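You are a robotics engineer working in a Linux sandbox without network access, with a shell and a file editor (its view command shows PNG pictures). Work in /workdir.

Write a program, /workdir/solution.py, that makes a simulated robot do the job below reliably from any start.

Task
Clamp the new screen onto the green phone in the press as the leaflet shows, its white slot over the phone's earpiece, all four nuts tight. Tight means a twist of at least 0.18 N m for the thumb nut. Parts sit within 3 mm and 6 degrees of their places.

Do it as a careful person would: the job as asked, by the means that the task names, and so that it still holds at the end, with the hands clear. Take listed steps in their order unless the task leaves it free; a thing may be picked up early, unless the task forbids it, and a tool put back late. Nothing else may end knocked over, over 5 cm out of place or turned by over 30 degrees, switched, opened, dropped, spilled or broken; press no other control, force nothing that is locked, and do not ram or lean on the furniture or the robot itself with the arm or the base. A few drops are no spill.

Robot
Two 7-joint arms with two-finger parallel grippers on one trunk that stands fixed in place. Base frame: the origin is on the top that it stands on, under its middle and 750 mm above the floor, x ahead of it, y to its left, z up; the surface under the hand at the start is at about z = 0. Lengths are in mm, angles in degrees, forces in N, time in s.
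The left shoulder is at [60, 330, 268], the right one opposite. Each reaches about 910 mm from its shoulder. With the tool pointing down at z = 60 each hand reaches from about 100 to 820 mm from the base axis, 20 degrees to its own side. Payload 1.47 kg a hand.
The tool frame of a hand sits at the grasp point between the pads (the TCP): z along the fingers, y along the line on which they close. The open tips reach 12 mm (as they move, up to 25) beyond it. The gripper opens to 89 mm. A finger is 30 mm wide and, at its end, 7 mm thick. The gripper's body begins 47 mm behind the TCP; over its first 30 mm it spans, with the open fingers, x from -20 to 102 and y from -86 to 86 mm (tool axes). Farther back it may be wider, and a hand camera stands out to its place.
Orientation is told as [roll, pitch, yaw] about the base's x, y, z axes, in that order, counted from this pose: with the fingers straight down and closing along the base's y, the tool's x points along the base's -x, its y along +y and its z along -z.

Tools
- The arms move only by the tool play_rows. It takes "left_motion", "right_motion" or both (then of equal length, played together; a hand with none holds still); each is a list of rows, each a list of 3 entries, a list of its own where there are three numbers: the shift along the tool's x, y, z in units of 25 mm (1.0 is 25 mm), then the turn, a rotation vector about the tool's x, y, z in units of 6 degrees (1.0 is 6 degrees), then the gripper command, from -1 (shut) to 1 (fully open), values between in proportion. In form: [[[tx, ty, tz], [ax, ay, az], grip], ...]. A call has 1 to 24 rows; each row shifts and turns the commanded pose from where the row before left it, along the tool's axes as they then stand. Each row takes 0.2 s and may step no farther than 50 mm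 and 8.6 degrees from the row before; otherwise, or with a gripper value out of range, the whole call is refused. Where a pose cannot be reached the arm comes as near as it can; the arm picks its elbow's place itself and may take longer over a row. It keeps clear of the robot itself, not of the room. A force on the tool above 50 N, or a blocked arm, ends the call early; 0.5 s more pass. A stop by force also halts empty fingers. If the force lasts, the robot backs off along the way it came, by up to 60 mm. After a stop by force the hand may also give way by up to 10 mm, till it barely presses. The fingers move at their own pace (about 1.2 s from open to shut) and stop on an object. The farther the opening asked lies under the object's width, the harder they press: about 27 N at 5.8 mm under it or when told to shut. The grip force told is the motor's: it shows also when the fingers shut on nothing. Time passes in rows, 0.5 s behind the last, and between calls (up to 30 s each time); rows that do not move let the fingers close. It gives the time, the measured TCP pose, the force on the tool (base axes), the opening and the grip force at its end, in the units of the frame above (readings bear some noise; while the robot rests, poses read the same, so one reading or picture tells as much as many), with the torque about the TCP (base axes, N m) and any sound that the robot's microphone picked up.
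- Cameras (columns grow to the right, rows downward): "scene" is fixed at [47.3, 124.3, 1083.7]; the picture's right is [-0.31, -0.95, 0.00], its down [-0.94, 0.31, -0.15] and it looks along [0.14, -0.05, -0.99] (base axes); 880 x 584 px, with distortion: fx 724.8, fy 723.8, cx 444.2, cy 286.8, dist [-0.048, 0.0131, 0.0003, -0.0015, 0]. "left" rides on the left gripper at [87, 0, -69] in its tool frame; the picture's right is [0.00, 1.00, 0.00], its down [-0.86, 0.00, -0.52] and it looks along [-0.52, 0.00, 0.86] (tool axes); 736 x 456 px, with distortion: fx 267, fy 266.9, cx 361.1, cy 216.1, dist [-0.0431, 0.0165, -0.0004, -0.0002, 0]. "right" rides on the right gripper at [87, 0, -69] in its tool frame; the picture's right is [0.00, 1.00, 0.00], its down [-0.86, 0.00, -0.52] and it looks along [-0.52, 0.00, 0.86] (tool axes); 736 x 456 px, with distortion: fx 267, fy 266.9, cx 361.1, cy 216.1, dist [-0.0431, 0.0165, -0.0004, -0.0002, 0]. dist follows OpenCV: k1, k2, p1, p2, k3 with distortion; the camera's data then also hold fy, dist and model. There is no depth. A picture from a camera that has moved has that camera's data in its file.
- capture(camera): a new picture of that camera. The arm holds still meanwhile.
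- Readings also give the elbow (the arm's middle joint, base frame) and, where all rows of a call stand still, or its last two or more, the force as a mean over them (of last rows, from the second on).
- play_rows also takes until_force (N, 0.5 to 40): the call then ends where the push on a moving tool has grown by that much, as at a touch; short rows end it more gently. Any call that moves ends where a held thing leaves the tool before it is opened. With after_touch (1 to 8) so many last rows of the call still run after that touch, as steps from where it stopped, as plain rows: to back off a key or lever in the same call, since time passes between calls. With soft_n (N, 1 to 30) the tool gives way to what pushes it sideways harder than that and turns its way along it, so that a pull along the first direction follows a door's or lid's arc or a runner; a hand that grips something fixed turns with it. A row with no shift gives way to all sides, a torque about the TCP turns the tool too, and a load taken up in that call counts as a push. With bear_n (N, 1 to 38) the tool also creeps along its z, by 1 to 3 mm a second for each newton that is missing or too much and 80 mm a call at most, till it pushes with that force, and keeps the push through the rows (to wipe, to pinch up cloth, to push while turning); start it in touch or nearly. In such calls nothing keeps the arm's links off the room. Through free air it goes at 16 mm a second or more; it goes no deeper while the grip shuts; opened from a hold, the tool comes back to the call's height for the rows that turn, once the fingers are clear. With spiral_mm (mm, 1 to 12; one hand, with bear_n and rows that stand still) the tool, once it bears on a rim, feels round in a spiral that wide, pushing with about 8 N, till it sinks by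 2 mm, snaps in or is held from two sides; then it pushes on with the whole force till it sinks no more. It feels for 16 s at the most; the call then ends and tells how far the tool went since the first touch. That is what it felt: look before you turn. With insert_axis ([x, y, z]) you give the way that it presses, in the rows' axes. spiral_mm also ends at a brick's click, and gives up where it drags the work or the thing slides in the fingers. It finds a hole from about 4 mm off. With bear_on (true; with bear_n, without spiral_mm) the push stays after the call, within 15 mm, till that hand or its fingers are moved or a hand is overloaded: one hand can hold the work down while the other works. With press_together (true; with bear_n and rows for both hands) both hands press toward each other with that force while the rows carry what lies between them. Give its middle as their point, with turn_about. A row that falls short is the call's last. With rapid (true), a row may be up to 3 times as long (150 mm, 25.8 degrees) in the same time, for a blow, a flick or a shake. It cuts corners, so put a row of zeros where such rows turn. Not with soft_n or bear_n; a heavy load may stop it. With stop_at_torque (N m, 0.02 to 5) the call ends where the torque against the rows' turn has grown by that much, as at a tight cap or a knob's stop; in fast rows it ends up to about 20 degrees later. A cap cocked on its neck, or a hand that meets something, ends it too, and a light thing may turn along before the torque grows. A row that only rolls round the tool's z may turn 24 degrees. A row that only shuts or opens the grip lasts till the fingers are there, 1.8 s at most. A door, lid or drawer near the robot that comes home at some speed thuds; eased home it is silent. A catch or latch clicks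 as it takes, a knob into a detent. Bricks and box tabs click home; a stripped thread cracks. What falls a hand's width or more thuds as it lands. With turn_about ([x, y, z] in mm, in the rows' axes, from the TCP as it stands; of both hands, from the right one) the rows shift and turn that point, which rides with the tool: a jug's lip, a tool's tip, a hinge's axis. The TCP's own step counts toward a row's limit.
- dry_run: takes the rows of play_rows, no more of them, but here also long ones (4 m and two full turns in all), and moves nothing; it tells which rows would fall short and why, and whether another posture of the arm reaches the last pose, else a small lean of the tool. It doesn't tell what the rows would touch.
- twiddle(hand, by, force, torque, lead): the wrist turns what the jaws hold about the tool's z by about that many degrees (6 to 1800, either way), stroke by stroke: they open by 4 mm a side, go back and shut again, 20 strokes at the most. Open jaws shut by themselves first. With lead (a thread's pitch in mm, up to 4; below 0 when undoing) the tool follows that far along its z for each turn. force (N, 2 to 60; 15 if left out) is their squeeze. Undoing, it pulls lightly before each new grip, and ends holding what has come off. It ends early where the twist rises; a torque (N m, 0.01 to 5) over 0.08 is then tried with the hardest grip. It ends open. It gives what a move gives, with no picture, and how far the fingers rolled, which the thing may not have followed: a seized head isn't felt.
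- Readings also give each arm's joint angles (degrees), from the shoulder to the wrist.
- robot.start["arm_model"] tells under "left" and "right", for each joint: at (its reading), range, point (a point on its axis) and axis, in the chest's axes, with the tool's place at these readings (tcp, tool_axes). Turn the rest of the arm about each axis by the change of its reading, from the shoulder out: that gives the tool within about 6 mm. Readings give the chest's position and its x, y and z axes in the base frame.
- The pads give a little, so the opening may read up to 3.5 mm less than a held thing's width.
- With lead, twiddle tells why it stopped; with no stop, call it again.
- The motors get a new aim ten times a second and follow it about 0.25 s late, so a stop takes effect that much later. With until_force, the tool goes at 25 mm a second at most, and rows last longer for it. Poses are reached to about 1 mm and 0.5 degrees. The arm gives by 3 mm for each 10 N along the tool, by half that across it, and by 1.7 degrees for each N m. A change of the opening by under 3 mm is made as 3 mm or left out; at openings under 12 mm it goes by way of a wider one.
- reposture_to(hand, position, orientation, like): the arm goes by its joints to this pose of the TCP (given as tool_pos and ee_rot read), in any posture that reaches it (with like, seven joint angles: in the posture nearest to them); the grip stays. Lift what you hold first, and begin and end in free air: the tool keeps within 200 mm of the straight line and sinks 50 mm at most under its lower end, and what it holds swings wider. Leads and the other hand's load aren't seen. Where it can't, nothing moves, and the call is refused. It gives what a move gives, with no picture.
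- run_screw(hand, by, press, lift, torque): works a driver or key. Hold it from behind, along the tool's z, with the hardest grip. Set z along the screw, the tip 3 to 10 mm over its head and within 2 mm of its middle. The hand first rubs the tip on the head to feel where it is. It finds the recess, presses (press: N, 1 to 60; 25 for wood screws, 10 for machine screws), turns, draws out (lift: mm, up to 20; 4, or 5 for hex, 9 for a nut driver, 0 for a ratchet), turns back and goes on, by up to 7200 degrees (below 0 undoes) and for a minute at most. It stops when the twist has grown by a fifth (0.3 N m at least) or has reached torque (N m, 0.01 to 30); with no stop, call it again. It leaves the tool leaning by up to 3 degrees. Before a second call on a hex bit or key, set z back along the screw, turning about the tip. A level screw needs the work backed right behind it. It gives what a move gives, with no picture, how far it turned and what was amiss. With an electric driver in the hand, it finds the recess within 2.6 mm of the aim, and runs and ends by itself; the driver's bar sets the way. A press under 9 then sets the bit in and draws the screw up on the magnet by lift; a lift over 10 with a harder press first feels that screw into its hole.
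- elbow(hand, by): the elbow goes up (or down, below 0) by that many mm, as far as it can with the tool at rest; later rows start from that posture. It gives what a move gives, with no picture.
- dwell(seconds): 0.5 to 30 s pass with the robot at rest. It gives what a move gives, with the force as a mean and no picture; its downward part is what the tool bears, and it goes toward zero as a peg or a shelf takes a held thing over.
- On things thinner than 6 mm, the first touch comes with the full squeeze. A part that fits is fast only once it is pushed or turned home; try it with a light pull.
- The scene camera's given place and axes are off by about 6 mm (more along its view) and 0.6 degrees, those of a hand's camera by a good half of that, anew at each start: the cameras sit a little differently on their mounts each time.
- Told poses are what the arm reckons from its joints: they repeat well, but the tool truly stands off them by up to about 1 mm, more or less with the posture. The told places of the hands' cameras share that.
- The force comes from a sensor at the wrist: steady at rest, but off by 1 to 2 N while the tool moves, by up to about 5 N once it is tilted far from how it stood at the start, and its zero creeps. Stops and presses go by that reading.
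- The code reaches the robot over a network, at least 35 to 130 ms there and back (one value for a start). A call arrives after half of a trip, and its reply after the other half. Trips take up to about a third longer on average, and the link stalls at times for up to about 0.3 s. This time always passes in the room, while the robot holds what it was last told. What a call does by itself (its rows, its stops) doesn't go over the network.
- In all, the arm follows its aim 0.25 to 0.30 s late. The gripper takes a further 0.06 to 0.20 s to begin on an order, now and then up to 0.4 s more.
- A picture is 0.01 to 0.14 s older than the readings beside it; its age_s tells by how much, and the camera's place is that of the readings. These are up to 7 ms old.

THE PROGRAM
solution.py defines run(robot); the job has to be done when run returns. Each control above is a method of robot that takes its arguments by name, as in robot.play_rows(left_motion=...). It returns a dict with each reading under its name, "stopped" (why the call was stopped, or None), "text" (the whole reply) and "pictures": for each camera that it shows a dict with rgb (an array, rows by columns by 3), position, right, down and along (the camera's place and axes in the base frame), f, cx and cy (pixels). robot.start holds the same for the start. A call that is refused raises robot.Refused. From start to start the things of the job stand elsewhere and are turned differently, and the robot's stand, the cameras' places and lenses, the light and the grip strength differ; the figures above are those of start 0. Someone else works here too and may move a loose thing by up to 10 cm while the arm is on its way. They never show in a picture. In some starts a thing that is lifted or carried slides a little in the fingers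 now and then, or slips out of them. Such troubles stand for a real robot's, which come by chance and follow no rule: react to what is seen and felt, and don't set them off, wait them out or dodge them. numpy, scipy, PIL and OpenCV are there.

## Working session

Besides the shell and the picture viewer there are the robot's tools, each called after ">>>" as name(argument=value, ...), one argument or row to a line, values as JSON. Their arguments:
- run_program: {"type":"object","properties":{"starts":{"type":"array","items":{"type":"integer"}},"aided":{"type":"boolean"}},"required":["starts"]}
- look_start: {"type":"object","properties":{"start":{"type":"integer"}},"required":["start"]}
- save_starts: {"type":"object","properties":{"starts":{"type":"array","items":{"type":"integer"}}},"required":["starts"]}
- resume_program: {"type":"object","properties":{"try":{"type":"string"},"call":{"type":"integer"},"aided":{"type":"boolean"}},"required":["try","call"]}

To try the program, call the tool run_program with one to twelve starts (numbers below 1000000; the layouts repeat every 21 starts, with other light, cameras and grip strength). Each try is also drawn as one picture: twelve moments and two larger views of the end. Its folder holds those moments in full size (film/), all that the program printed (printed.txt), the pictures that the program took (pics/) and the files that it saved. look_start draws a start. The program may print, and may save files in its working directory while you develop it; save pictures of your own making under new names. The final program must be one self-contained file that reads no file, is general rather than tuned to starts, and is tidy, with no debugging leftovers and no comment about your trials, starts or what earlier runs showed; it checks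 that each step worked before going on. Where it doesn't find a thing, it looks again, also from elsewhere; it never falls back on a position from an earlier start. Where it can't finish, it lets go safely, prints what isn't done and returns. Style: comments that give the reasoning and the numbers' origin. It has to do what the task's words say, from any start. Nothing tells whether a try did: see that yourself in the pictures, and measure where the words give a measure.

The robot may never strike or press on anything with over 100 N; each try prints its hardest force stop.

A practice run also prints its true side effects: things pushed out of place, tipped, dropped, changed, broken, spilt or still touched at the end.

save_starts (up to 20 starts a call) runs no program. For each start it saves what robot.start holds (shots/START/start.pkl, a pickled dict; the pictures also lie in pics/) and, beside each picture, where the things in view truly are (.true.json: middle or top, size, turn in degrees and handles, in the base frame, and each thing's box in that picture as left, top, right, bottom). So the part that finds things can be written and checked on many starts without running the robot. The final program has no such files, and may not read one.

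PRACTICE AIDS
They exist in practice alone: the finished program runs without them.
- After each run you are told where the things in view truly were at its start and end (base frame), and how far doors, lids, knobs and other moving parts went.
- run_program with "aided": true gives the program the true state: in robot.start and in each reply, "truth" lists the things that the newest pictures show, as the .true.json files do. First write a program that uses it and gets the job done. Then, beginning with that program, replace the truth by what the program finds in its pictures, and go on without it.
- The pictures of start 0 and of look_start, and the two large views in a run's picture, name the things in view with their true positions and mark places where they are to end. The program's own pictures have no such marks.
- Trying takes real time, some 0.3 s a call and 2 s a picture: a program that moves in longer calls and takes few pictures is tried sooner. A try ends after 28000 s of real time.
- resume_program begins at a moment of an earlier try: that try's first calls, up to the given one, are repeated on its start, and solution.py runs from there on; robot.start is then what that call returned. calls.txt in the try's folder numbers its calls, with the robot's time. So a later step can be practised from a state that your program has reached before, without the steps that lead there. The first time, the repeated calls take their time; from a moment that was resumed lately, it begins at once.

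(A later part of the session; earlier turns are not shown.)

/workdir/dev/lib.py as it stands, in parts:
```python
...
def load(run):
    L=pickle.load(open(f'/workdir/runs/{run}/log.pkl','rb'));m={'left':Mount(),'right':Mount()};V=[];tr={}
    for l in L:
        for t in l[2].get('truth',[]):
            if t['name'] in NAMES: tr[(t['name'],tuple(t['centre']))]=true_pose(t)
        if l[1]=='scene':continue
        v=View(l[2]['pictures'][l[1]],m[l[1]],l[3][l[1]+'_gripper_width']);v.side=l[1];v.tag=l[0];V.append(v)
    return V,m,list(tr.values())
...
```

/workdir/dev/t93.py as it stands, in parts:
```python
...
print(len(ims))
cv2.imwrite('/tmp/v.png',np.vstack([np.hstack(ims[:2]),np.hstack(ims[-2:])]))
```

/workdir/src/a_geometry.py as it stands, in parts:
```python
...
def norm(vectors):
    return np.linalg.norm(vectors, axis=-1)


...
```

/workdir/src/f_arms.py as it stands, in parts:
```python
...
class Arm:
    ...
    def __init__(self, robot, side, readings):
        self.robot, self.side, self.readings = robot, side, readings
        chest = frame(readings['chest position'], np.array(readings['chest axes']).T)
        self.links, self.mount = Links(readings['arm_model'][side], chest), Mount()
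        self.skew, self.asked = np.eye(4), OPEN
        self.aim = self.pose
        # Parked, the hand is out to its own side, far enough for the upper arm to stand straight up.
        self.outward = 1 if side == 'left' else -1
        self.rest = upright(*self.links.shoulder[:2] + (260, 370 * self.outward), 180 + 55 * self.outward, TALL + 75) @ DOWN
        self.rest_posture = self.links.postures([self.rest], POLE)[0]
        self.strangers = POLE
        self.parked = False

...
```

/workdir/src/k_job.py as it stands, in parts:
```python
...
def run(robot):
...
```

>>> run_program(
  starts=[392,393,394,395,396,397,398,399,400,401,402],
)

```text
start 392: the program ran to its end; ended at 1613 s after 964 calls; force stops 0; side effects: none; picture: runs/067_start392/film.png
truly, at the start (base frame, mm): press base middle [394.0, 256.0, 32.0], turned 79.0 degrees; corner stop middle [224.0, 370.0, 10.0], turned -130.0 degrees; corner stop middle [241.0, 288.0, 10.0], turned -66.0 degrees; corner stop middle [191.0, 541.0, 10.0], turned -92.0 degrees; corner stop middle [122.0, 237.0, 10.0], turned -99.0 degrees; silicone pad middle [464.0, 52.0, 3.0], turned 74.0 degrees; screenless phone middle [282.0, 486.0, 4.0], turned 72.0 degrees; new screen middle [354.0, 480.0, 13.0], turned -90.0 degrees; press plate middle [379.0, 640.0, 5.0], turned -173.0 degrees; clamp bar middle [224.0, 192.0, 6.0], turned 128.0 degrees; clamp bar middle [99.0, -125.0, 6.0], turned 155.0 degrees; thick washer middle [242.0, 3.0, 12.0], turned -90.0 degrees; thick washer middle [292.0, 3.0, 12.0], turned -90.0 degrees; thick washer middle [354.0, 3.0, 12.0], turned -89.0 degrees; thick washer middle [392.0, 3.0, 12.0], turned -90.0 degrees; thumb nut middle [564.0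, -68.0, 8.0], turned -118.0 degrees
truly, at the end (base frame, mm): press base middle [394.0, 256.0, 32.0], turned 79.0 degrees; corner stop middle [375.0, 328.0, 24.0], turned 81.0 degrees; corner stop middle [414.0, 183.0, 24.0], turned -101.0 degrees; corner stop middle [350.0, 195.0, 24.0], turned 168.0 degrees; corner stop middle [439.0, 316.0, 24.0], turned -7.0 degrees; silicone pad middle [396.0, 255.0, 16.0], turned 79.0 degrees; screenless phone middle [395.0, 255.0, 23.0], turned -101.0 degrees; new screen middle [395.0, 255.0, 27.0], turned -101.0 degrees; press plate middle [394.0, 255.0, 33.0], turned 80.0 degrees; clamp bar middle [388.0, 217.0, 44.0], turned 79.0 degrees; clamp bar middle [401.0, 295.0, 44.0], turned -101.0 degrees; thick washer middle [340.0, 225.0, 52.0], turned -65.0 degrees; thick washer middle [434.0, 208.0, 52.0], turned -63.0 degrees; thumb nut middle [449.0, 286.0, 62.0], turned -153.0 degrees; thumb nut middle [355.0, 304.0, 61.0], turned 121.0 degrees; thumb nut middle [340.0, 225.0, 62.0], turned -144.0 degrees
The screen is clamped on the phone, and all four nuts are tight.

start 393: the program ran to its end; ended at 2145 s after 1212 calls; force stops 0; side effects: none; picture: runs/067_start393/film.png
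truly, at the start (base frame, mm): press base middle [375.0, 291.0, 32.0], turned -146.0 degrees; corner stop middle [394.0, -89.0, 10.0], turned -162.0 degrees; corner stop middle [190.0, 364.0, 10.0], turned 165.0 degrees; corner stop middle [75.0, 164.0, 10.0], turned -177.0 degrees; corner stop middle [203.0, 100.0, 10.0], turned -93.0 degrees; silicone pad middle [467.0, 70.0, 3.0], turned -90.0 degrees; screenless phone middle [195.0, 534.0, 4.0], turned 134.0 degrees; new screen middle [354.0, 480.0, 13.0], turned -90.0 degrees; press plate middle [444.0, 514.0, 5.0], turned -101.0 degrees; clamp bar middle [178.0, 217.0, 6.0], turned 50.0 degrees; clamp bar middle [220.0, -104.0, 6.0], turned -92.0 degrees; thick washer middle [242.0, 3.0, 12.0], turned -90.0 degrees; thick washer middle [292.0, 3.0, 12.0], turned -90.0 degrees; thick washer middle [342.0, 3.0, 12.0], turned -90.0 degrees; thick washer middle [392.0, 3.0, 12.0], turned -90.0 degrees; thumb nut middle [329.0, -92.0, 8.0], turned 29.0 degrees
truly, at the end (base frame, mm): press base middle [375.0, 291.0, 32.0], turned -146.0 degrees; corner stop middle [413.0, 356.0, 24.0], turned 36.0 degrees; corner stop middle [301.0, 281.0, 24.0], turned 125.0 degrees; corner stop middle [449.0, 302.0, 24.0], turned -56.0 degrees; corner stop middle [337.0, 227.0, 24.0], turned -147.0 degrees; silicone pad middle [376.0, 290.0, 16.0], turned -146.0 degrees; screenless phone middle [375.0, 291.0, 23.0], turned 34.0 degrees; press plate middle [375.0, 291.0, 33.0], turned -146.0 degrees; clamp bar middle [341.0, 269.0, 44.0], turned 34.0 degrees; clamp bar middle [407.0, 314.0, 44.0], turned -146.0 degrees; thick washer middle [315.0, 308.0, 52.0], turned -83.0 degrees; thick washer middle [380.0, 353.0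, 52.0], turned -26.0 degrees; thick washer middle [368.0, 229.0, 52.0], turned -60.0 degrees; thick washer middle [434.0, 274.0, 52.0], turned -53.0 degrees; thumb nut middle [315.0, 309.0, 62.0], turned -47.0 degrees; thumb nut middle [381.0, 354.0, 62.0], turned -154.0 degrees
The screen is clamped on the phone, and all four nuts are tight.

start 394: the program ran to its end; ended at 1522 s after 957 calls; force stops 0; side effects: none; picture: runs/067_start394/film.png
truly, at the start (base frame, mm): press base middle [397.0, 264.0, 32.0], turned -100.0 degrees; corner stop middle [101.0, 85.0, 10.0], turned 142.0 degrees; corner stop middle [325.0, -70.0, 10.0], turned -10.0 degrees; corner stop middle [281.0, 311.0, 10.0], turned 113.0 degrees; corner stop middle [150.0, 259.0, 10.0], turned 79.0 degrees; silicone pad middle [467.0, 70.0, 3.0], turned -90.0 degrees; screenless phone middle [155.0, 507.0, 4.0], turned -172.0 degrees; new screen middle [354.0, 480.0, 13.0], turned -90.0 degrees; press plate middle [490.0, 574.0, 5.0], turned 44.0 degrees; clamp bar middle [287.0, 109.0, 6.0], turned -86.0 degrees; clamp bar middle [293.0, 54.0, 6.0], turned 96.0 degrees; thick washer middle [242.0, 3.0, 12.0], turned -90.0 degrees; thick washer middle [302.0, 4.0, 12.0], turned -89.0 degrees; thick washer middle [342.0, 3.0, 12.0], turned -90.0 degrees; thick washer middle [392.0, 3.0, 12.0], turned -90.0 degrees; thumb nut middle [545.0, -42.0, 8.0], turned -28.0 degrees
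truly, at the end (base frame, mm): press base middle [397.0, 264.0, 32.0], turned -100.0 degrees; corner stop middle [440.0, 325.0, 24.0], turned -10.0 degrees; corner stop middle [418.0, 192.0, 24.0], turned -101.0 degrees; corner stop middle [354.0, 203.0, 24.0], turned 170.0 degrees; corner stop middle [376.0, 336.0, 24.0], turned 81.0 degrees; silicone pad middle [397.0, 265.0, 16.0], turned -100.0 degrees; screenless phone middle [397.0, 264.0, 23.0], turned 81.0 degrees; new screen middle [397.0, 265.0, 27.0], turned 81.0 degrees; press plate middle [397.0, 264.0, 33.0], turned 81.0 degrees; clamp bar middle [391.0, 225.0, 44.0], turned -99.0 degrees; clamp bar middle [404.0, 303.0, 44.0], turned 80.0 degrees; thick washer middle [343.0, 232.0, 51.0], turned -69.0 degrees; thick washer middle [438.0, 217.0, 52.0], turned -70.0 degrees; thumb nut middle [356.0, 312.0, 61.0], turned 32.0 degrees; thumb nut middle [451.0, 296.0, 62.0], turned 110.0 degrees; thumb nut middle [343.0, 233.0, 61.0], turned -106.0 degrees
The screen is clamped on the phone, and all four nuts are tight.

start 395: the program ran to its end; ended at 1566 s after 965 calls; force stops 0; side effects: none; picture: runs/067_start395/film.png
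truly, at the start (base frame, mm): press base middle [326.0, 244.0, 32.0], turned -11.0 degrees; corner stop middle [58.0, 140.0, 10.0], turned -131.0 degrees; corner stop middle [50.0, 236.0, 10.0], turned -170.0 degrees; corner stop middle [93.0, -4.0, 10.0], turned -65.0 degrees; corner stop middle [178.0, 269.0, 10.0], turned 139.0 degrees; silicone pad middle [359.0, 63.0, 3.0], turned -90.0 degrees; screenless phone middle [180.0, 445.0, 4.0], turned -171.0 degrees; new screen middle [304.0, 430.0, 13.0], turned -90.0 degrees; press plate middle [425.0, 536.0, 5.0], turned -87.0 degrees; clamp bar middle [231.0, 95.0, 6.0], turned -123.0 degrees; clamp bar middle [212.0, -148.0, 6.0], turned 106.0 degrees; thick washer middle [192.0, -47.0, 12.0], turned -90.0 degrees; thick washer middle [242.0, -47.0, 12.0], turned -90.0 degrees; thick washer middle [304.0, -47.0, 12.0], turned -91.0 degrees; thick washer middle [342.0, -47.0, 12.0], turned -90.0 degrees; thumb nut middle [131.0, 133.0, 8.0], turned 172.0 degrees
truly, at the end (base frame, mm): press base middle [326.0, 243.0, 32.0], turned -11.0 degrees; corner stop middle [386.0, 199.0, 24.0], turned -101.0 degrees; corner stop middle [399.0, 262.0, 24.0], turned -11.0 degrees; corner stop middle [254.0, 225.0, 24.0], turned 170.0 degrees; corner stop middle [266.0, 288.0, 24.0], turned 80.0 degrees; screenless phone middle [327.0, 244.0, 23.0], turned 169.0 degrees; press plate middle [328.0, 243.0, 33.0], turned 169.0 degrees; clamp bar middle [288.0, 251.0, 44.0], turned 169.0 degrees; clamp bar middle [366.0, 235.0, 44.0], turned 169.0 degrees; thumb nut middle [278.0, 204.0, 62.0], turned 50.0 degrees; thumb nut middle [356.0, 189.0, 62.0], turned -147.0 degrees; thumb nut middle [374.0, 283.0, 62.0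], turned 12.0 degrees; thumb nut middle [296.0, 298.0, 62.0], turned 72.0 degrees; zoom barrel middle [427.0, -680.0, 51.0], turned -90.0 degrees; eyepiece middle [332.0, -675.0, 22.0], turned -90.0 degrees; eyepiece middle [332.0, -737.0, 22.0], turned -90.0 degrees
The screen is clamped on the phone, and all four nuts are tight.

start 396: the program ran to its end; ended at 1825 s after 1081 calls; force stops 0; side effects: none; picture: runs/067_start396/film.png
truly, at the start (base frame, mm): press base middle [299.0, 378.0, 32.0], turned -92.0 degrees; corner stop middle [191.0, 332.0, 10.0], turned -71.0 degrees; corner stop middle [108.0, 490.0, 10.0], turned 105.0 degrees; corner stop middle [65.0, 190.0, 10.0], turned -7.0 degrees; corner stop middle [164.0, 230.0, 10.0], turned -168.0 degrees; silicone pad middle [417.0, 170.0, 3.0], turned -90.0 degrees; screenless phone middle [154.0, 643.0, 4.0], turned 14.0 degrees; new screen middle [302.0, 583.0, 13.0], turned -94.0 degrees; press plate middle [411.0, 607.0, 5.0], turned -80.0 degrees; clamp bar middle [168.0, 454.0, 6.0], turned -6.0 degrees; clamp bar middle [425.0, 314.0, 6.0], turned -30.0 degrees; thick washer middle [192.0, 103.0, 12.0], turned -90.0 degrees; thick washer middle [242.0, 103.0, 12.0], turned -90.0 degrees; thick washer middle [292.0, 103.0, 12.0], turned -90.0 degrees; thick washer middle [342.0, 103.0, 12.0], turned -90.0 degrees; thumb nut middle [483.0, 74.0, 8.0], turned -21.0 degrees
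truly, at the end (base frame, mm): press base middle [300.0, 380.0, 32.0], turned -91.0 degrees; corner stop middle [269.0, 448.0, 24.0], turned 89.0 degrees; corner stop middle [334.0, 447.0, 24.0], turned -1.0 degrees; corner stop middle [267.0, 314.0, 24.0], turned 179.0 degrees; corner stop middle [332.0, 312.0, 24.0], turned -91.0 degrees; screenless phone middle [300.0, 381.0, 23.0], turned -91.0 degrees; new screen middle [300.0, 380.0, 27.0], turned -91.0 degrees; press plate middle [300.0, 380.0, 33.0], turned -91.0 degrees; clamp bar middle [299.0, 340.0, 44.0], turned -91.0 degrees; clamp bar middle [300.0, 419.0, 44.0], turned -91.0 degrees; thick washer middle [252.0, 341.0, 52.0], turned -59.0 degrees; thick washer middle [348.0, 339.0, 52.0], turned -32.0 degrees; thick washer middle [349.0, 419.0, 52.0], turned -34.0 degrees; thumb nut middle [348.0, 339.0, 62.0], turned -67.0 degrees; thumb nut middle [252.0, 341.0, 62.0], turned 56.0 degrees; thumb nut middle [349.0, 419.0, 62.0], turned 104.0 degrees
The screen is clamped on the phone, and all four nuts are tight.

start 397: the program ran to its end; ended at 1430 s after 919 calls; force stops 0; side effects: none; picture: runs/067_start397/film.png
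truly, at the start (base frame, mm): press base middle [349.0, 284.0, 32.0], turned -90.0 degrees; corner stop middle [100.0, 78.0, 10.0], turned 86.0 degrees; corner stop middle [476.0, 265.0, 10.0], turned -83.0 degrees; corner stop middle [242.0, 376.0, 10.0], turned 101.0 degrees; corner stop middle [233.0, 213.0, 10.0], turned -119.0 degrees; silicone pad middle [467.0, 70.0, 3.0], turned -90.0 degrees; screenless phone middle [232.0, 491.0, 4.0], turned -95.0 degrees; new screen middle [354.0, 480.0, 13.0], turned -90.0 degrees; press plate middle [438.0, 477.0, 5.0], turned -97.0 degrees; clamp bar middle [324.0, 153.0, 6.0], turned 88.0 degrees; clamp bar middle [352.0, 60.0, 6.0], turned 106.0 degrees; thick washer middle [242.0, 3.0, 12.0], turned -90.0 degrees; thick washer middle [282.0, 3.0, 12.0], turned -92.0 degrees; thick washer middle [342.0, 3.0, 12.0], turned -90.0 degrees; thick washer middle [392.0, 3.0, 12.0], turned -90.0 degrees; thumb nut middle [258.0, -60.0, 8.0], turned -20.0 degrees
truly, at the end (base frame, mm): press base middle [349.0, 284.0, 32.0], turned -90.0 degrees; corner stop middle [317.0, 352.0, 24.0], turned 90.0 degrees; corner stop middle [382.0, 217.0, 24.0], turned -90.0 degrees; corner stop middle [381.0, 352.0, 24.0], turned 0.0 degrees; corner stop middle [317.0, 217.0, 24.0], turned 179.0 degrees; silicone pad middle [350.0, 284.0, 16.0], turned -90.0 degrees; screenless phone middle [350.0, 284.0, 23.0], turned -90.0 degrees; new screen middle [350.0, 284.0, 27.0], turned -90.0 degrees; press plate middle [350.0, 283.0, 33.0], turned -89.0 degrees; clamp bar middle [350.0, 324.0, 44.0], turned 90.0 degrees; clamp bar middle [350.0, 244.0, 44.0], turned 90.0 degrees; thick washer middle [302.0, 244.0, 52.0], turned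 -90.0 degrees; thick washer middle [397.0, 245.0, 52.0], turned -57.0 degrees; thumb nut middle [301.0, 244.0, 62.0], turned -111.0 degrees; thumb nut middle [301.0, 324.0, 62.0], turned -99.0 degrees; thumb nut middle [397.0, 245.0, 62.0], turned 37.0 degrees
The screen is clamped on the phone, and all four nuts are tight.

start 398: the program ran to its end; ended at 1679 s after 1002 calls; force stops 0; side effects: none; picture: runs/067_start398/film.png
truly, at the start (base frame, mm): press base middle [349.0, 207.0, 32.0], turned 177.0 degrees; corner stop middle [110.0, 127.0, 10.0], turned -18.0 degrees; corner stop middle [155.0, 350.0, 10.0], turned 176.0 degrees; corner stop middle [186.0, 148.0, 10.0], turned -153.0 degrees; corner stop middle [171.0, 283.0, 10.0], turned 52.0 degrees; silicone pad middle [459.0, -7.0, 3.0], turned -85.0 degrees; screenless phone middle [159.0, 458.0, 4.0], turned -24.0 degrees; new screen middle [350.0, 382.0, 13.0], turned -89.0 degrees; press plate middle [535.0, 463.0, 5.0], turned -111.0 degrees; clamp bar middle [333.0, 55.0, 6.0], turned -147.0 degrees; clamp bar middle [274.0, -55.0, 6.0], turned -89.0 degrees; thick washer middle [242.0, -97.0, 12.0], turned -90.0 degrees; thick washer middle [292.0, -97.0, 12.0], turned -90.0 degrees; thick washer middle [342.0, -97.0, 12.0], turned -90.0 degrees; thick washer middle [392.0, -97.0, 12.0], turned -90.0 degrees; thumb nut middle [375.0, -205.0, 8.0], turned -80.0 degrees
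truly, at the end (base frame, mm): press base middle [348.0, 205.0, 32.0], turned 175.0 degrees; corner stop middle [413.0, 167.0, 24.0], turned -96.0 degrees; corner stop middle [419.0, 232.0, 24.0], turned -5.0 degrees; corner stop middle [278.0, 179.0, 24.0], turned 176.0 degrees; corner stop middle [284.0, 244.0, 24.0], turned 88.0 degrees; silicone pad middle [349.0, 205.0, 16.0], turned -6.0 degrees; screenless phone middle [349.0, 206.0, 23.0], turned -5.0 degrees; new screen middle [349.0, 207.0, 27.0], turned -5.0 degrees; press plate middle [349.0, 205.0, 33.0], turned 175.0 degrees; clamp bar middle [388.0, 203.0, 44.0], turned 175.0 degrees; clamp bar middle [309.0, 209.0, 44.0], turned 174.0 degrees; thick washer middle [305.0, 161.0, 51.0], turned -67.0 degrees; thick washer middle [384.0, 154.0, 51.0], turned -72.0 degrees; thumb nut middle [304.0, 161.0, 61.0], turned -169.0 degrees; thumb nut middle [313.0, 256.0, 62.0], turned -12.0 degrees; thumb nut middle [384.0, 154.0, 61.0], turned 144.0 degrees
The screen is clamped on the phone, and all four nuts are tight.

start 399: the program ran to its end; ended at 1484 s after 905 calls; force stops 0; side effects: none; picture: runs/067_start399/film.png
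truly, at the start (base frame, mm): press base middle [397.0, 226.0, 32.0], turned -5.0 degrees; corner stop middle [88.0, 110.0, 10.0], turned 123.0 degrees; corner stop middle [187.0, 290.0, 10.0], turned -121.0 degrees; corner stop middle [317.0, 479.0, 10.0], turned -166.0 degrees; corner stop middle [203.0, 222.0, 10.0], turned -112.0 degrees; silicone pad middle [440.0, 57.0, 3.0], turned -71.0 degrees; screenless phone middle [202.0, 449.0, 4.0], turned -115.0 degrees; new screen middle [354.0, 380.0, 13.0], turned -90.0 degrees; press plate middle [504.0, 427.0, 5.0], turned 178.0 degrees; clamp bar middle [287.0, 52.0, 6.0], turned 159.0 degrees; clamp bar middle [160.0, -99.0, 6.0], turned 131.0 degrees; thick washer middle [242.0, -97.0, 12.0], turned -90.0 degrees; thick washer middle [292.0, -97.0, 12.0], turned -90.0 degrees; thick washer middle [342.0, -97.0, 12.0], turned -90.0 degrees; thick washer middle [392.0, -97.0, 12.0], turned -90.0 degrees; thumb nut middle [451.0, -81.0, 8.0], turned 16.0 degrees
truly, at the end (base frame, mm): press base middle [398.0, 225.0, 32.0], turned -4.0 degrees; corner stop middle [328.0, 197.0, 24.0], turned 175.0 degrees; corner stop middle [467.0, 252.0, 24.0], turned -4.0 degrees; corner stop middle [333.0, 262.0, 24.0], turned 86.0 degrees; corner stop middle [463.0, 188.0, 24.0], turned -95.0 degrees; silicone pad middle [399.0, 226.0, 16.0], turned -4.0 degrees; screenless phone middle [398.0, 225.0, 23.0], turned 176.0 degrees; press plate middle [399.0, 225.0, 33.0], turned 176.0 degrees; clamp bar middle [358.0, 228.0, 44.0], turned 177.0 degrees; clamp bar middle [438.0, 223.0, 44.0], turned 176.0 degrees; thick washer middle [355.0, 179.0, 52.0], turned -71.0 degrees; thick washer middle [434.0, 174.0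, 52.0], turned -74.0 degrees; thumb nut middle [434.0, 174.0, 62.0], turned -58.0 degrees; thumb nut middle [361.0, 275.0, 62.0], turned 51.0 degrees; thumb nut middle [354.0, 180.0, 62.0], turned -124.0 degrees; thumb nut middle [441.0, 270.0, 62.0], turned 119.0 degrees
The screen is clamped on the phone, and all four nuts are tight.

start 400: the program ran to its end; ended at 1467 s after 925 calls; force stops 0; side effects: none; picture: runs/067_start400/film.png
truly, at the start (base frame, mm): press base middle [345.0, 363.0, 32.0], turned 140.0 degrees; corner stop middle [435.0, 65.0, 10.0], turned -86.0 degrees; corner stop middle [303.0, 169.0, 10.0], turned -65.0 degrees; corner stop middle [181.0, 451.0, 10.0], turned 180.0 degrees; corner stop middle [174.0, 385.0, 10.0], turned -38.0 degrees; silicone pad middle [462.0, 165.0, 3.0], turned -88.0 degrees; screenless phone middle [159.0, 569.0, 4.0], turned -176.0 degrees; new screen middle [354.0, 580.0, 13.0], turned -90.0 degrees; press plate middle [440.0, 581.0, 5.0], turned -111.0 degrees; clamp bar middle [337.0, 225.0, 6.0], turned -90.0 degrees; clamp bar middle [68.0, 203.0, 6.0], turned -108.0 degrees; thick washer middle [242.0, 103.0, 12.0], turned -90.0 degrees; thick washer middle [306.0, 103.0, 12.0], turned -92.0 degrees; thick washer middle [342.0, 103.0, 12.0], turned -90.0 degrees; thick washer middle [392.0, 103.0, 12.0], turned -90.0 degrees; thumb nut middle [82.0, 62.0, 8.0], turned 100.0 degrees
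truly, at the end (base frame, mm): press base middle [345.0, 362.0, 32.0], turned 140.0 degrees; corner stop middle [418.0, 345.0, 24.0], turned -40.0 degrees; corner stop middle [376.0, 294.0, 24.0], turned -130.0 degrees; corner stop middle [272.0, 381.0, 24.0], turned 140.0 degrees; corner stop middle [314.0, 430.0, 24.0], turned 52.0 degrees; silicone pad middle [345.0, 362.0, 16.0], turned -41.0 degrees; screenless phone middle [346.0, 362.0, 23.0], turned 141.0 degrees; press plate middle [346.0, 362.0, 33.0], turned 141.0 degrees; clamp bar middle [376.0, 337.0, 44.0], turned -40.0 degrees; clamp bar middle [315.0, 387.0, 44.0], turned -40.0 degrees; thick washer middle [344.0, 425.0, 52.0], turned -44.0 degrees; thick washer middle [346.0, 300.0, 52.0], turned -68.0 degrees; thick washer middle [406.0, 375.0, 52.0], turned -41.0 degrees; thumb nut middle [284.0, 351.0, 62.0], turned -98.0 degrees; thumb nut middle [345.0, 425.0, 62.0], turned 66.0 degrees; thumb nut middle [345.0, 300.0, 62.0], turned -3.0 degrees
The screen is clamped on the phone, and all four nuts are tight.

start 401: the program ran to its end; ended at 1554 s after 930 calls; force stops 0; side effects: none; picture: runs/067_start401/film.png
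truly, at the start (base frame, mm): press base middle [361.0, 297.0, 32.0], turned -99.0 degrees; corner stop middle [460.0, 73.0, 10.0], turned 16.0 degrees; corner stop middle [162.0, 297.0, 10.0], turned -167.0 degrees; corner stop middle [126.0, -75.0, 10.0], turned 42.0 degrees; corner stop middle [225.0, 346.0, 10.0], turned 98.0 degrees; silicone pad middle [556.0, -25.0, 3.0], turned 74.0 degrees; screenless phone middle [224.0, 536.0, 4.0], turned -131.0 degrees; new screen middle [354.0, 480.0, 13.0], turned -90.0 degrees; press plate middle [477.0, 603.0, 5.0], turned 44.0 degrees; clamp bar middle [284.0, 97.0, 6.0], turned -9.0 degrees; clamp bar middle [130.0, 79.0, 6.0], turned -40.0 degrees; thick washer middle [242.0, 3.0, 12.0], turned -90.0 degrees; thick washer middle [292.0, 3.0, 12.0], turned -90.0 degrees; thick washer middle [342.0, 3.0, 12.0], turned -90.0 degrees; thick washer middle [392.0, 3.0, 12.0], turned -90.0 degrees; thumb nut middle [235.0, -173.0, 8.0], turned 39.0 degrees
truly, at the end (base frame, mm): press base middle [360.0, 296.0, 32.0], turned -100.0 degrees; corner stop middle [381.0, 224.0, 24.0], turned -100.0 degrees; corner stop middle [340.0, 368.0, 24.0], turned 81.0 degrees; corner stop middle [317.0, 235.0, 24.0], turned 170.0 degrees; corner stop middle [404.0, 357.0, 24.0], turned -9.0 degrees; silicone pad middle [361.0, 296.0, 16.0], turned 80.0 degrees; screenless phone middle [361.0, 296.0, 23.0], turned -99.0 degrees; new screen middle [361.0, 296.0, 27.0], turned -99.0 degrees; press plate middle [360.0, 295.0, 33.0], turned 80.0 degrees; clamp bar middle [354.0, 256.0, 44.0], turned 81.0 degrees; clamp bar middle [367.0, 335.0, 44.0], turned -100.0 degrees; thick washer middle [307.0, 265.0, 52.0], turned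 -72.0 degrees; thick washer middle [401.0, 250.0, 52.0], turned -70.0 degrees; thumb nut middle [320.0, 344.0, 61.0], turned 5.0 degrees; thumb nut middle [306.0, 265.0, 62.0], turned -107.0 degrees; thumb nut middle [401.0, 249.0, 62.0], turned 33.0 degrees
The screen is clamped on the phone, and all four nuts are tight.

start 402: the program ran to its end; ended at 1610 s after 955 calls; force stops 0; side effects: none; picture: runs/067_start402/film.png
truly, at the start (base frame, mm): press base middle [325.0, 378.0, 32.0], turned -88.0 degrees; corner stop middle [468.0, 283.0, 10.0], turned 124.0 degrees; corner stop middle [281.0, 208.0, 10.0], turned 112.0 degrees; corner stop middle [188.0, 478.0, 10.0], turned -119.0 degrees; corner stop middle [194.0, 294.0, 10.0], turned -168.0 degrees; silicone pad middle [466.0, 172.0, 3.0], turned -89.0 degrees; screenless phone middle [182.0, 594.0, 4.0], turned 73.0 degrees; new screen middle [354.0, 580.0, 13.0], turned -90.0 degrees; press plate middle [488.0, 666.0, 5.0], turned 55.0 degrees; clamp bar middle [130.0, 189.0, 6.0], turned 36.0 degrees; clamp bar middle [342.0, -13.0, 6.0], turned -91.0 degrees; thick washer middle [242.0, 103.0, 12.0], turned -90.0 degrees; thick washer middle [292.0, 103.0, 12.0], turned -90.0 degrees; thick washer middle [342.0, 103.0, 12.0], turned -90.0 degrees; thick washer middle [392.0, 103.0, 12.0], turned -90.0 degrees; thumb nut middle [110.0, 76.0, 8.0], turned -106.0 degrees
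truly, at the end (base frame, mm): press base middle [324.0, 378.0, 32.0], turned -87.0 degrees; corner stop middle [360.0, 313.0, 24.0], turned -89.0 degrees; corner stop middle [295.0, 309.0, 24.0], turned -178.0 degrees; corner stop middle [289.0, 444.0, 24.0], turned 93.0 degrees; corner stop middle [354.0, 447.0, 24.0], turned 2.0 degrees; silicone pad middle [326.0, 378.0, 16.0], turned -87.0 degrees; screenless phone middle [325.0, 378.0, 23.0], turned 93.0 degrees; new screen middle [324.0, 379.0, 27.0], turned 93.0 degrees; press plate middle [325.0, 378.0, 33.0], turned 93.0 degrees; clamp bar middle [322.0, 417.0, 44.0], turned 93.0 degrees; clamp bar middle [326.0, 338.0, 44.0], turned -88.0 degrees; thick washer middle [278.0, 336.0, 52.0], turned -87.0 degrees; thick washer middle [370.0, 420.0, 52.0], turned -25.0 degrees; thick washer middle [374.0, 340.0, 52.0], turned -58.0 degrees; thumb nut middle [278.0, 336.0, 62.0], turned 155.0 degrees; thumb nut middle [374.0, 341.0, 62.0], turned -38.0 degrees
The screen is clamped on the phone, and all four nuts are tight.
```

View /workdir/runs/067_start393/film.png

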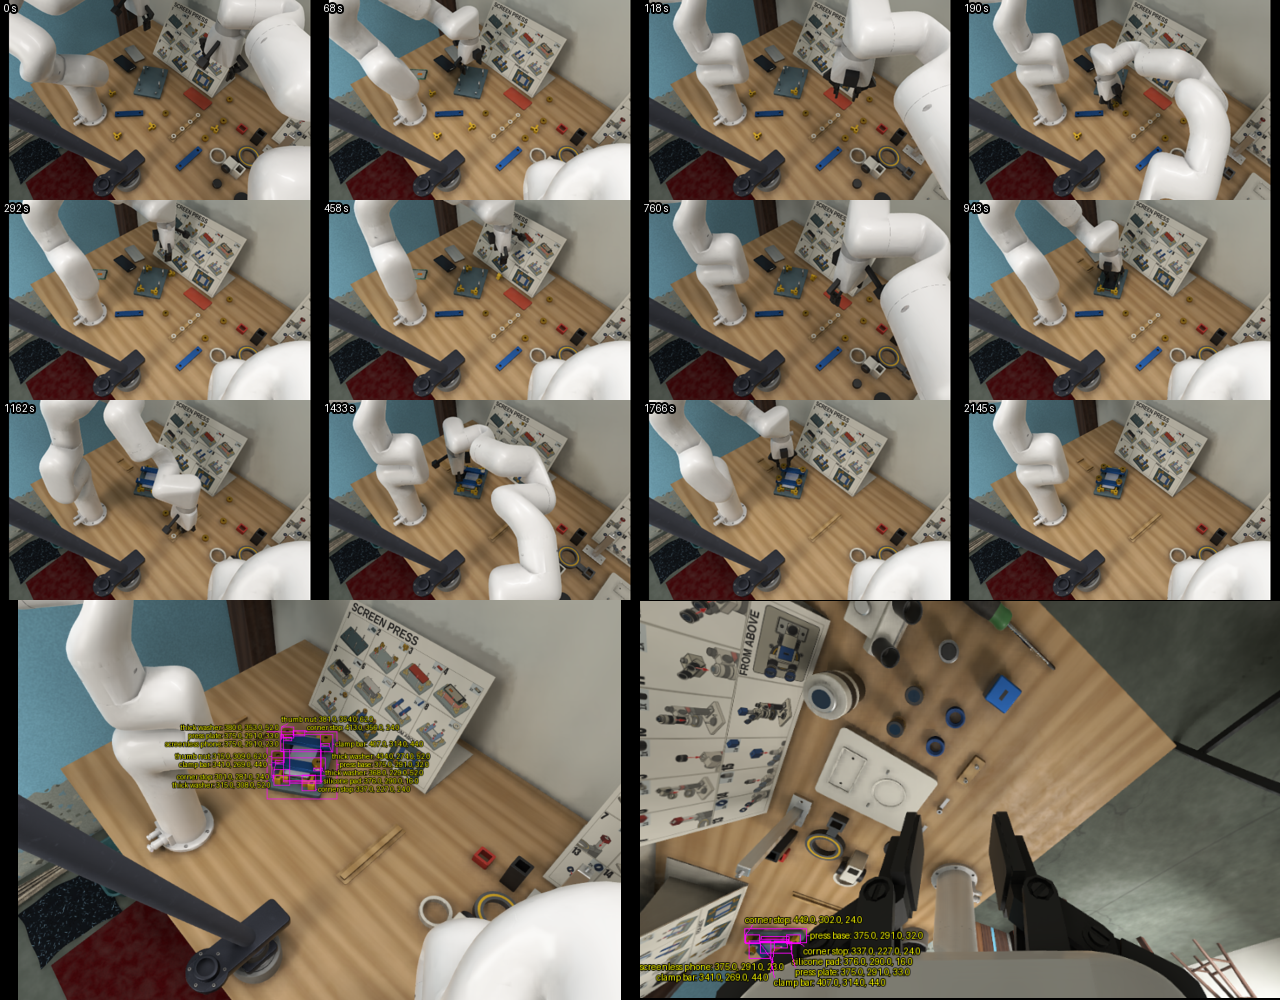

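```bash
cd /workdir; ls runs/067_start393 runs/067_start393/film; ls runs/067_start393/pics | head -20; ls runs/067_start393/pics | wc -l; head -30 runs/067_start393/calls.txt | cut -c1-200
```

```text
runs/067_start393:
calls.txt
film
film.png
pics
printed.txt
solution.py

runs/067_start393/film:
00_0s.png
01_68s.png
02_118s.png
03_190s.png
04_292s.png
05_458s.png
06_760s.png
07_943s.png
08_1162s.png
09_1433s.png
10_1766s.png
11_2145s.png
000_left.json
000_left.png
000_right.json
000_right.png
000_scene.json
000_scene.png
006_right.json
006_right.png
008_right.json
008_right.png
011_right.json
011_right.png
014_right.json
014_right.png
019_left.json
019_left.png
022_left.json
022_left.png
024_left.json
024_left.png
458
1 0.9 s play_rows
2 1.8 s play_rows
3 5.8 s reposture_to
4 8.1 s reposture_to
5 8.2 s capture
6 10.4 s reposture_to
7 10.6 s capture
8 14.9 s reposture_to
9 15.0 s capture
10 20.2 s reposture_to
11 20.3 s capture
12 24.4 s reposture_to
13 27.1 s reposture_to
14 29.0 s reposture_to
15 29.1 s capture
16 32.1 s reposture_to
17 32.3 s capture
18 34.3 s reposture_to
19 34.5 s capture
20 37.2 s reposture_to
21 37.4 s capture
22 40.8 s reposture_to
23 40.9 s capture
24 61.3 s reposture_to
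25 61.4 s capture
26 64.7 s reposture_to
27 64.8 s capture
28 68.1 s reposture_to
29 68.2 s capture
30 71.2 s reposture_to
```

```bash
cd /workdir; cat runs/067_start393/pics/006_right.json; echo; cat > dev/slotcheck.py <<'EOF'
"""slotcheck RUN_startS x y yaw ... : top views of the press before and after the screen goes on"""
import sys, json, glob, numpy as np, cv2
def top(run, name, x, y, yaw, z):
    c = json.load(open(name[:-4] + '.json')); im = cv2.imread(name)
    u, v = np.meshgrid(np.arange(-90, 90, .5), np.arange(-50, 50, .5))
    a = np.radians(yaw)
    P = np.stack([x + u*np.cos(a) + v*np.sin(a), y + u*np.sin(a) - v*np.cos(a), z + 0*u], -1).reshape(-1, 3)
    R = np.array([c['right'], c['down'], c['along']]); Q = (P - c['position']) @ R.T
    if Q[:, 2].min() < 20: return None
    K = np.array([[c.get('fx', c.get('f')), 0, c['cx']], [0, c['fy'], c['cy']], [0, 0, 1]])
    p = cv2.projectPoints(Q, np.zeros(3), np.zeros(3), K, np.array(c['dist'], float))[0].reshape(*u.shape, 2).astype('f4')
    if np.linalg.norm(np.array(c['position']) - (x, y, z)) > 260: return None
    out = cv2.remap(im, p[..., 0], p[..., 1], cv2.INTER_LINEAR)
    return out if (out.sum(-1) > 0).mean() > .9 else None
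rows = []
args = sys.argv[1:]
for k in range(0, len(args), 4):
    run, (x, y, yaw) = args[k], map(float, args[k+1:k+4])
    names = sorted(glob.glob(f'runs/{run}/pics/*_[lr]*.png'), key=lambda n: int(n.split('/')[-1].split('_')[0]))
    tops = [(n, t) for n in names for t in [top(run, n, x, y, yaw, 27)] if t is not None]
    def green(t):
        h = cv2.cvtColor(t[50:150, 60:300], cv2.COLOR_BGR2HSV)
        return ((h[..., 0] > 40) & (h[..., 0] < 85) & (h[..., 1] > 80)).mean()
    def dark(t): return (t[60:140, 90:270].max(-1) < 70).mean()
    def red(t):
        m = t[60:140, 90:270].astype(int); return ((m[..., 2] > 1.6*m[..., 1]) & (m[..., 2] > 80)).mean()
    lastred = max(i for i, (n, t) in enumerate(tops) if red(t) > .3)
    pick = tops[lastred + 1: lastred + 9]
    tiles = []
    for n, t in pick:
        t = t.copy(); cv2.putText(t, run[-3:] + ' ' + n.split('/')[-1][:-4], (2, 14), 0, .5, (0, 255, 255), 1); tiles.append(t)
    while len(tiles) < 8: tiles.append(0*tiles[0])
    rows += [np.hstack(tiles[:4]), np.hstack(tiles[4:])]
cv2.imwrite('/tmp/v.png', np.vstack(rows))
EOF
python3 dev/slotcheck.py 067_start393 375 291 34 067_start395 327 244 169 067_start399 398 225 176 067_start400 346 362 141
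```

```text
{"position": [330.2, -20.3, 419.3], "right": [1.0, 0.0003, 0.0019], "down": [0.0003, -1.0, -0.0021], "along": [0.0019, 0.0021, -1.0], "f": 267.0, "cx": 361.1, "cy": 216.1, "fy": 266.9, "dist": [-0.0431, 0.0165, -0.0004, -0.0002, 0], "model": "radial", "age_s": 0.047}
```

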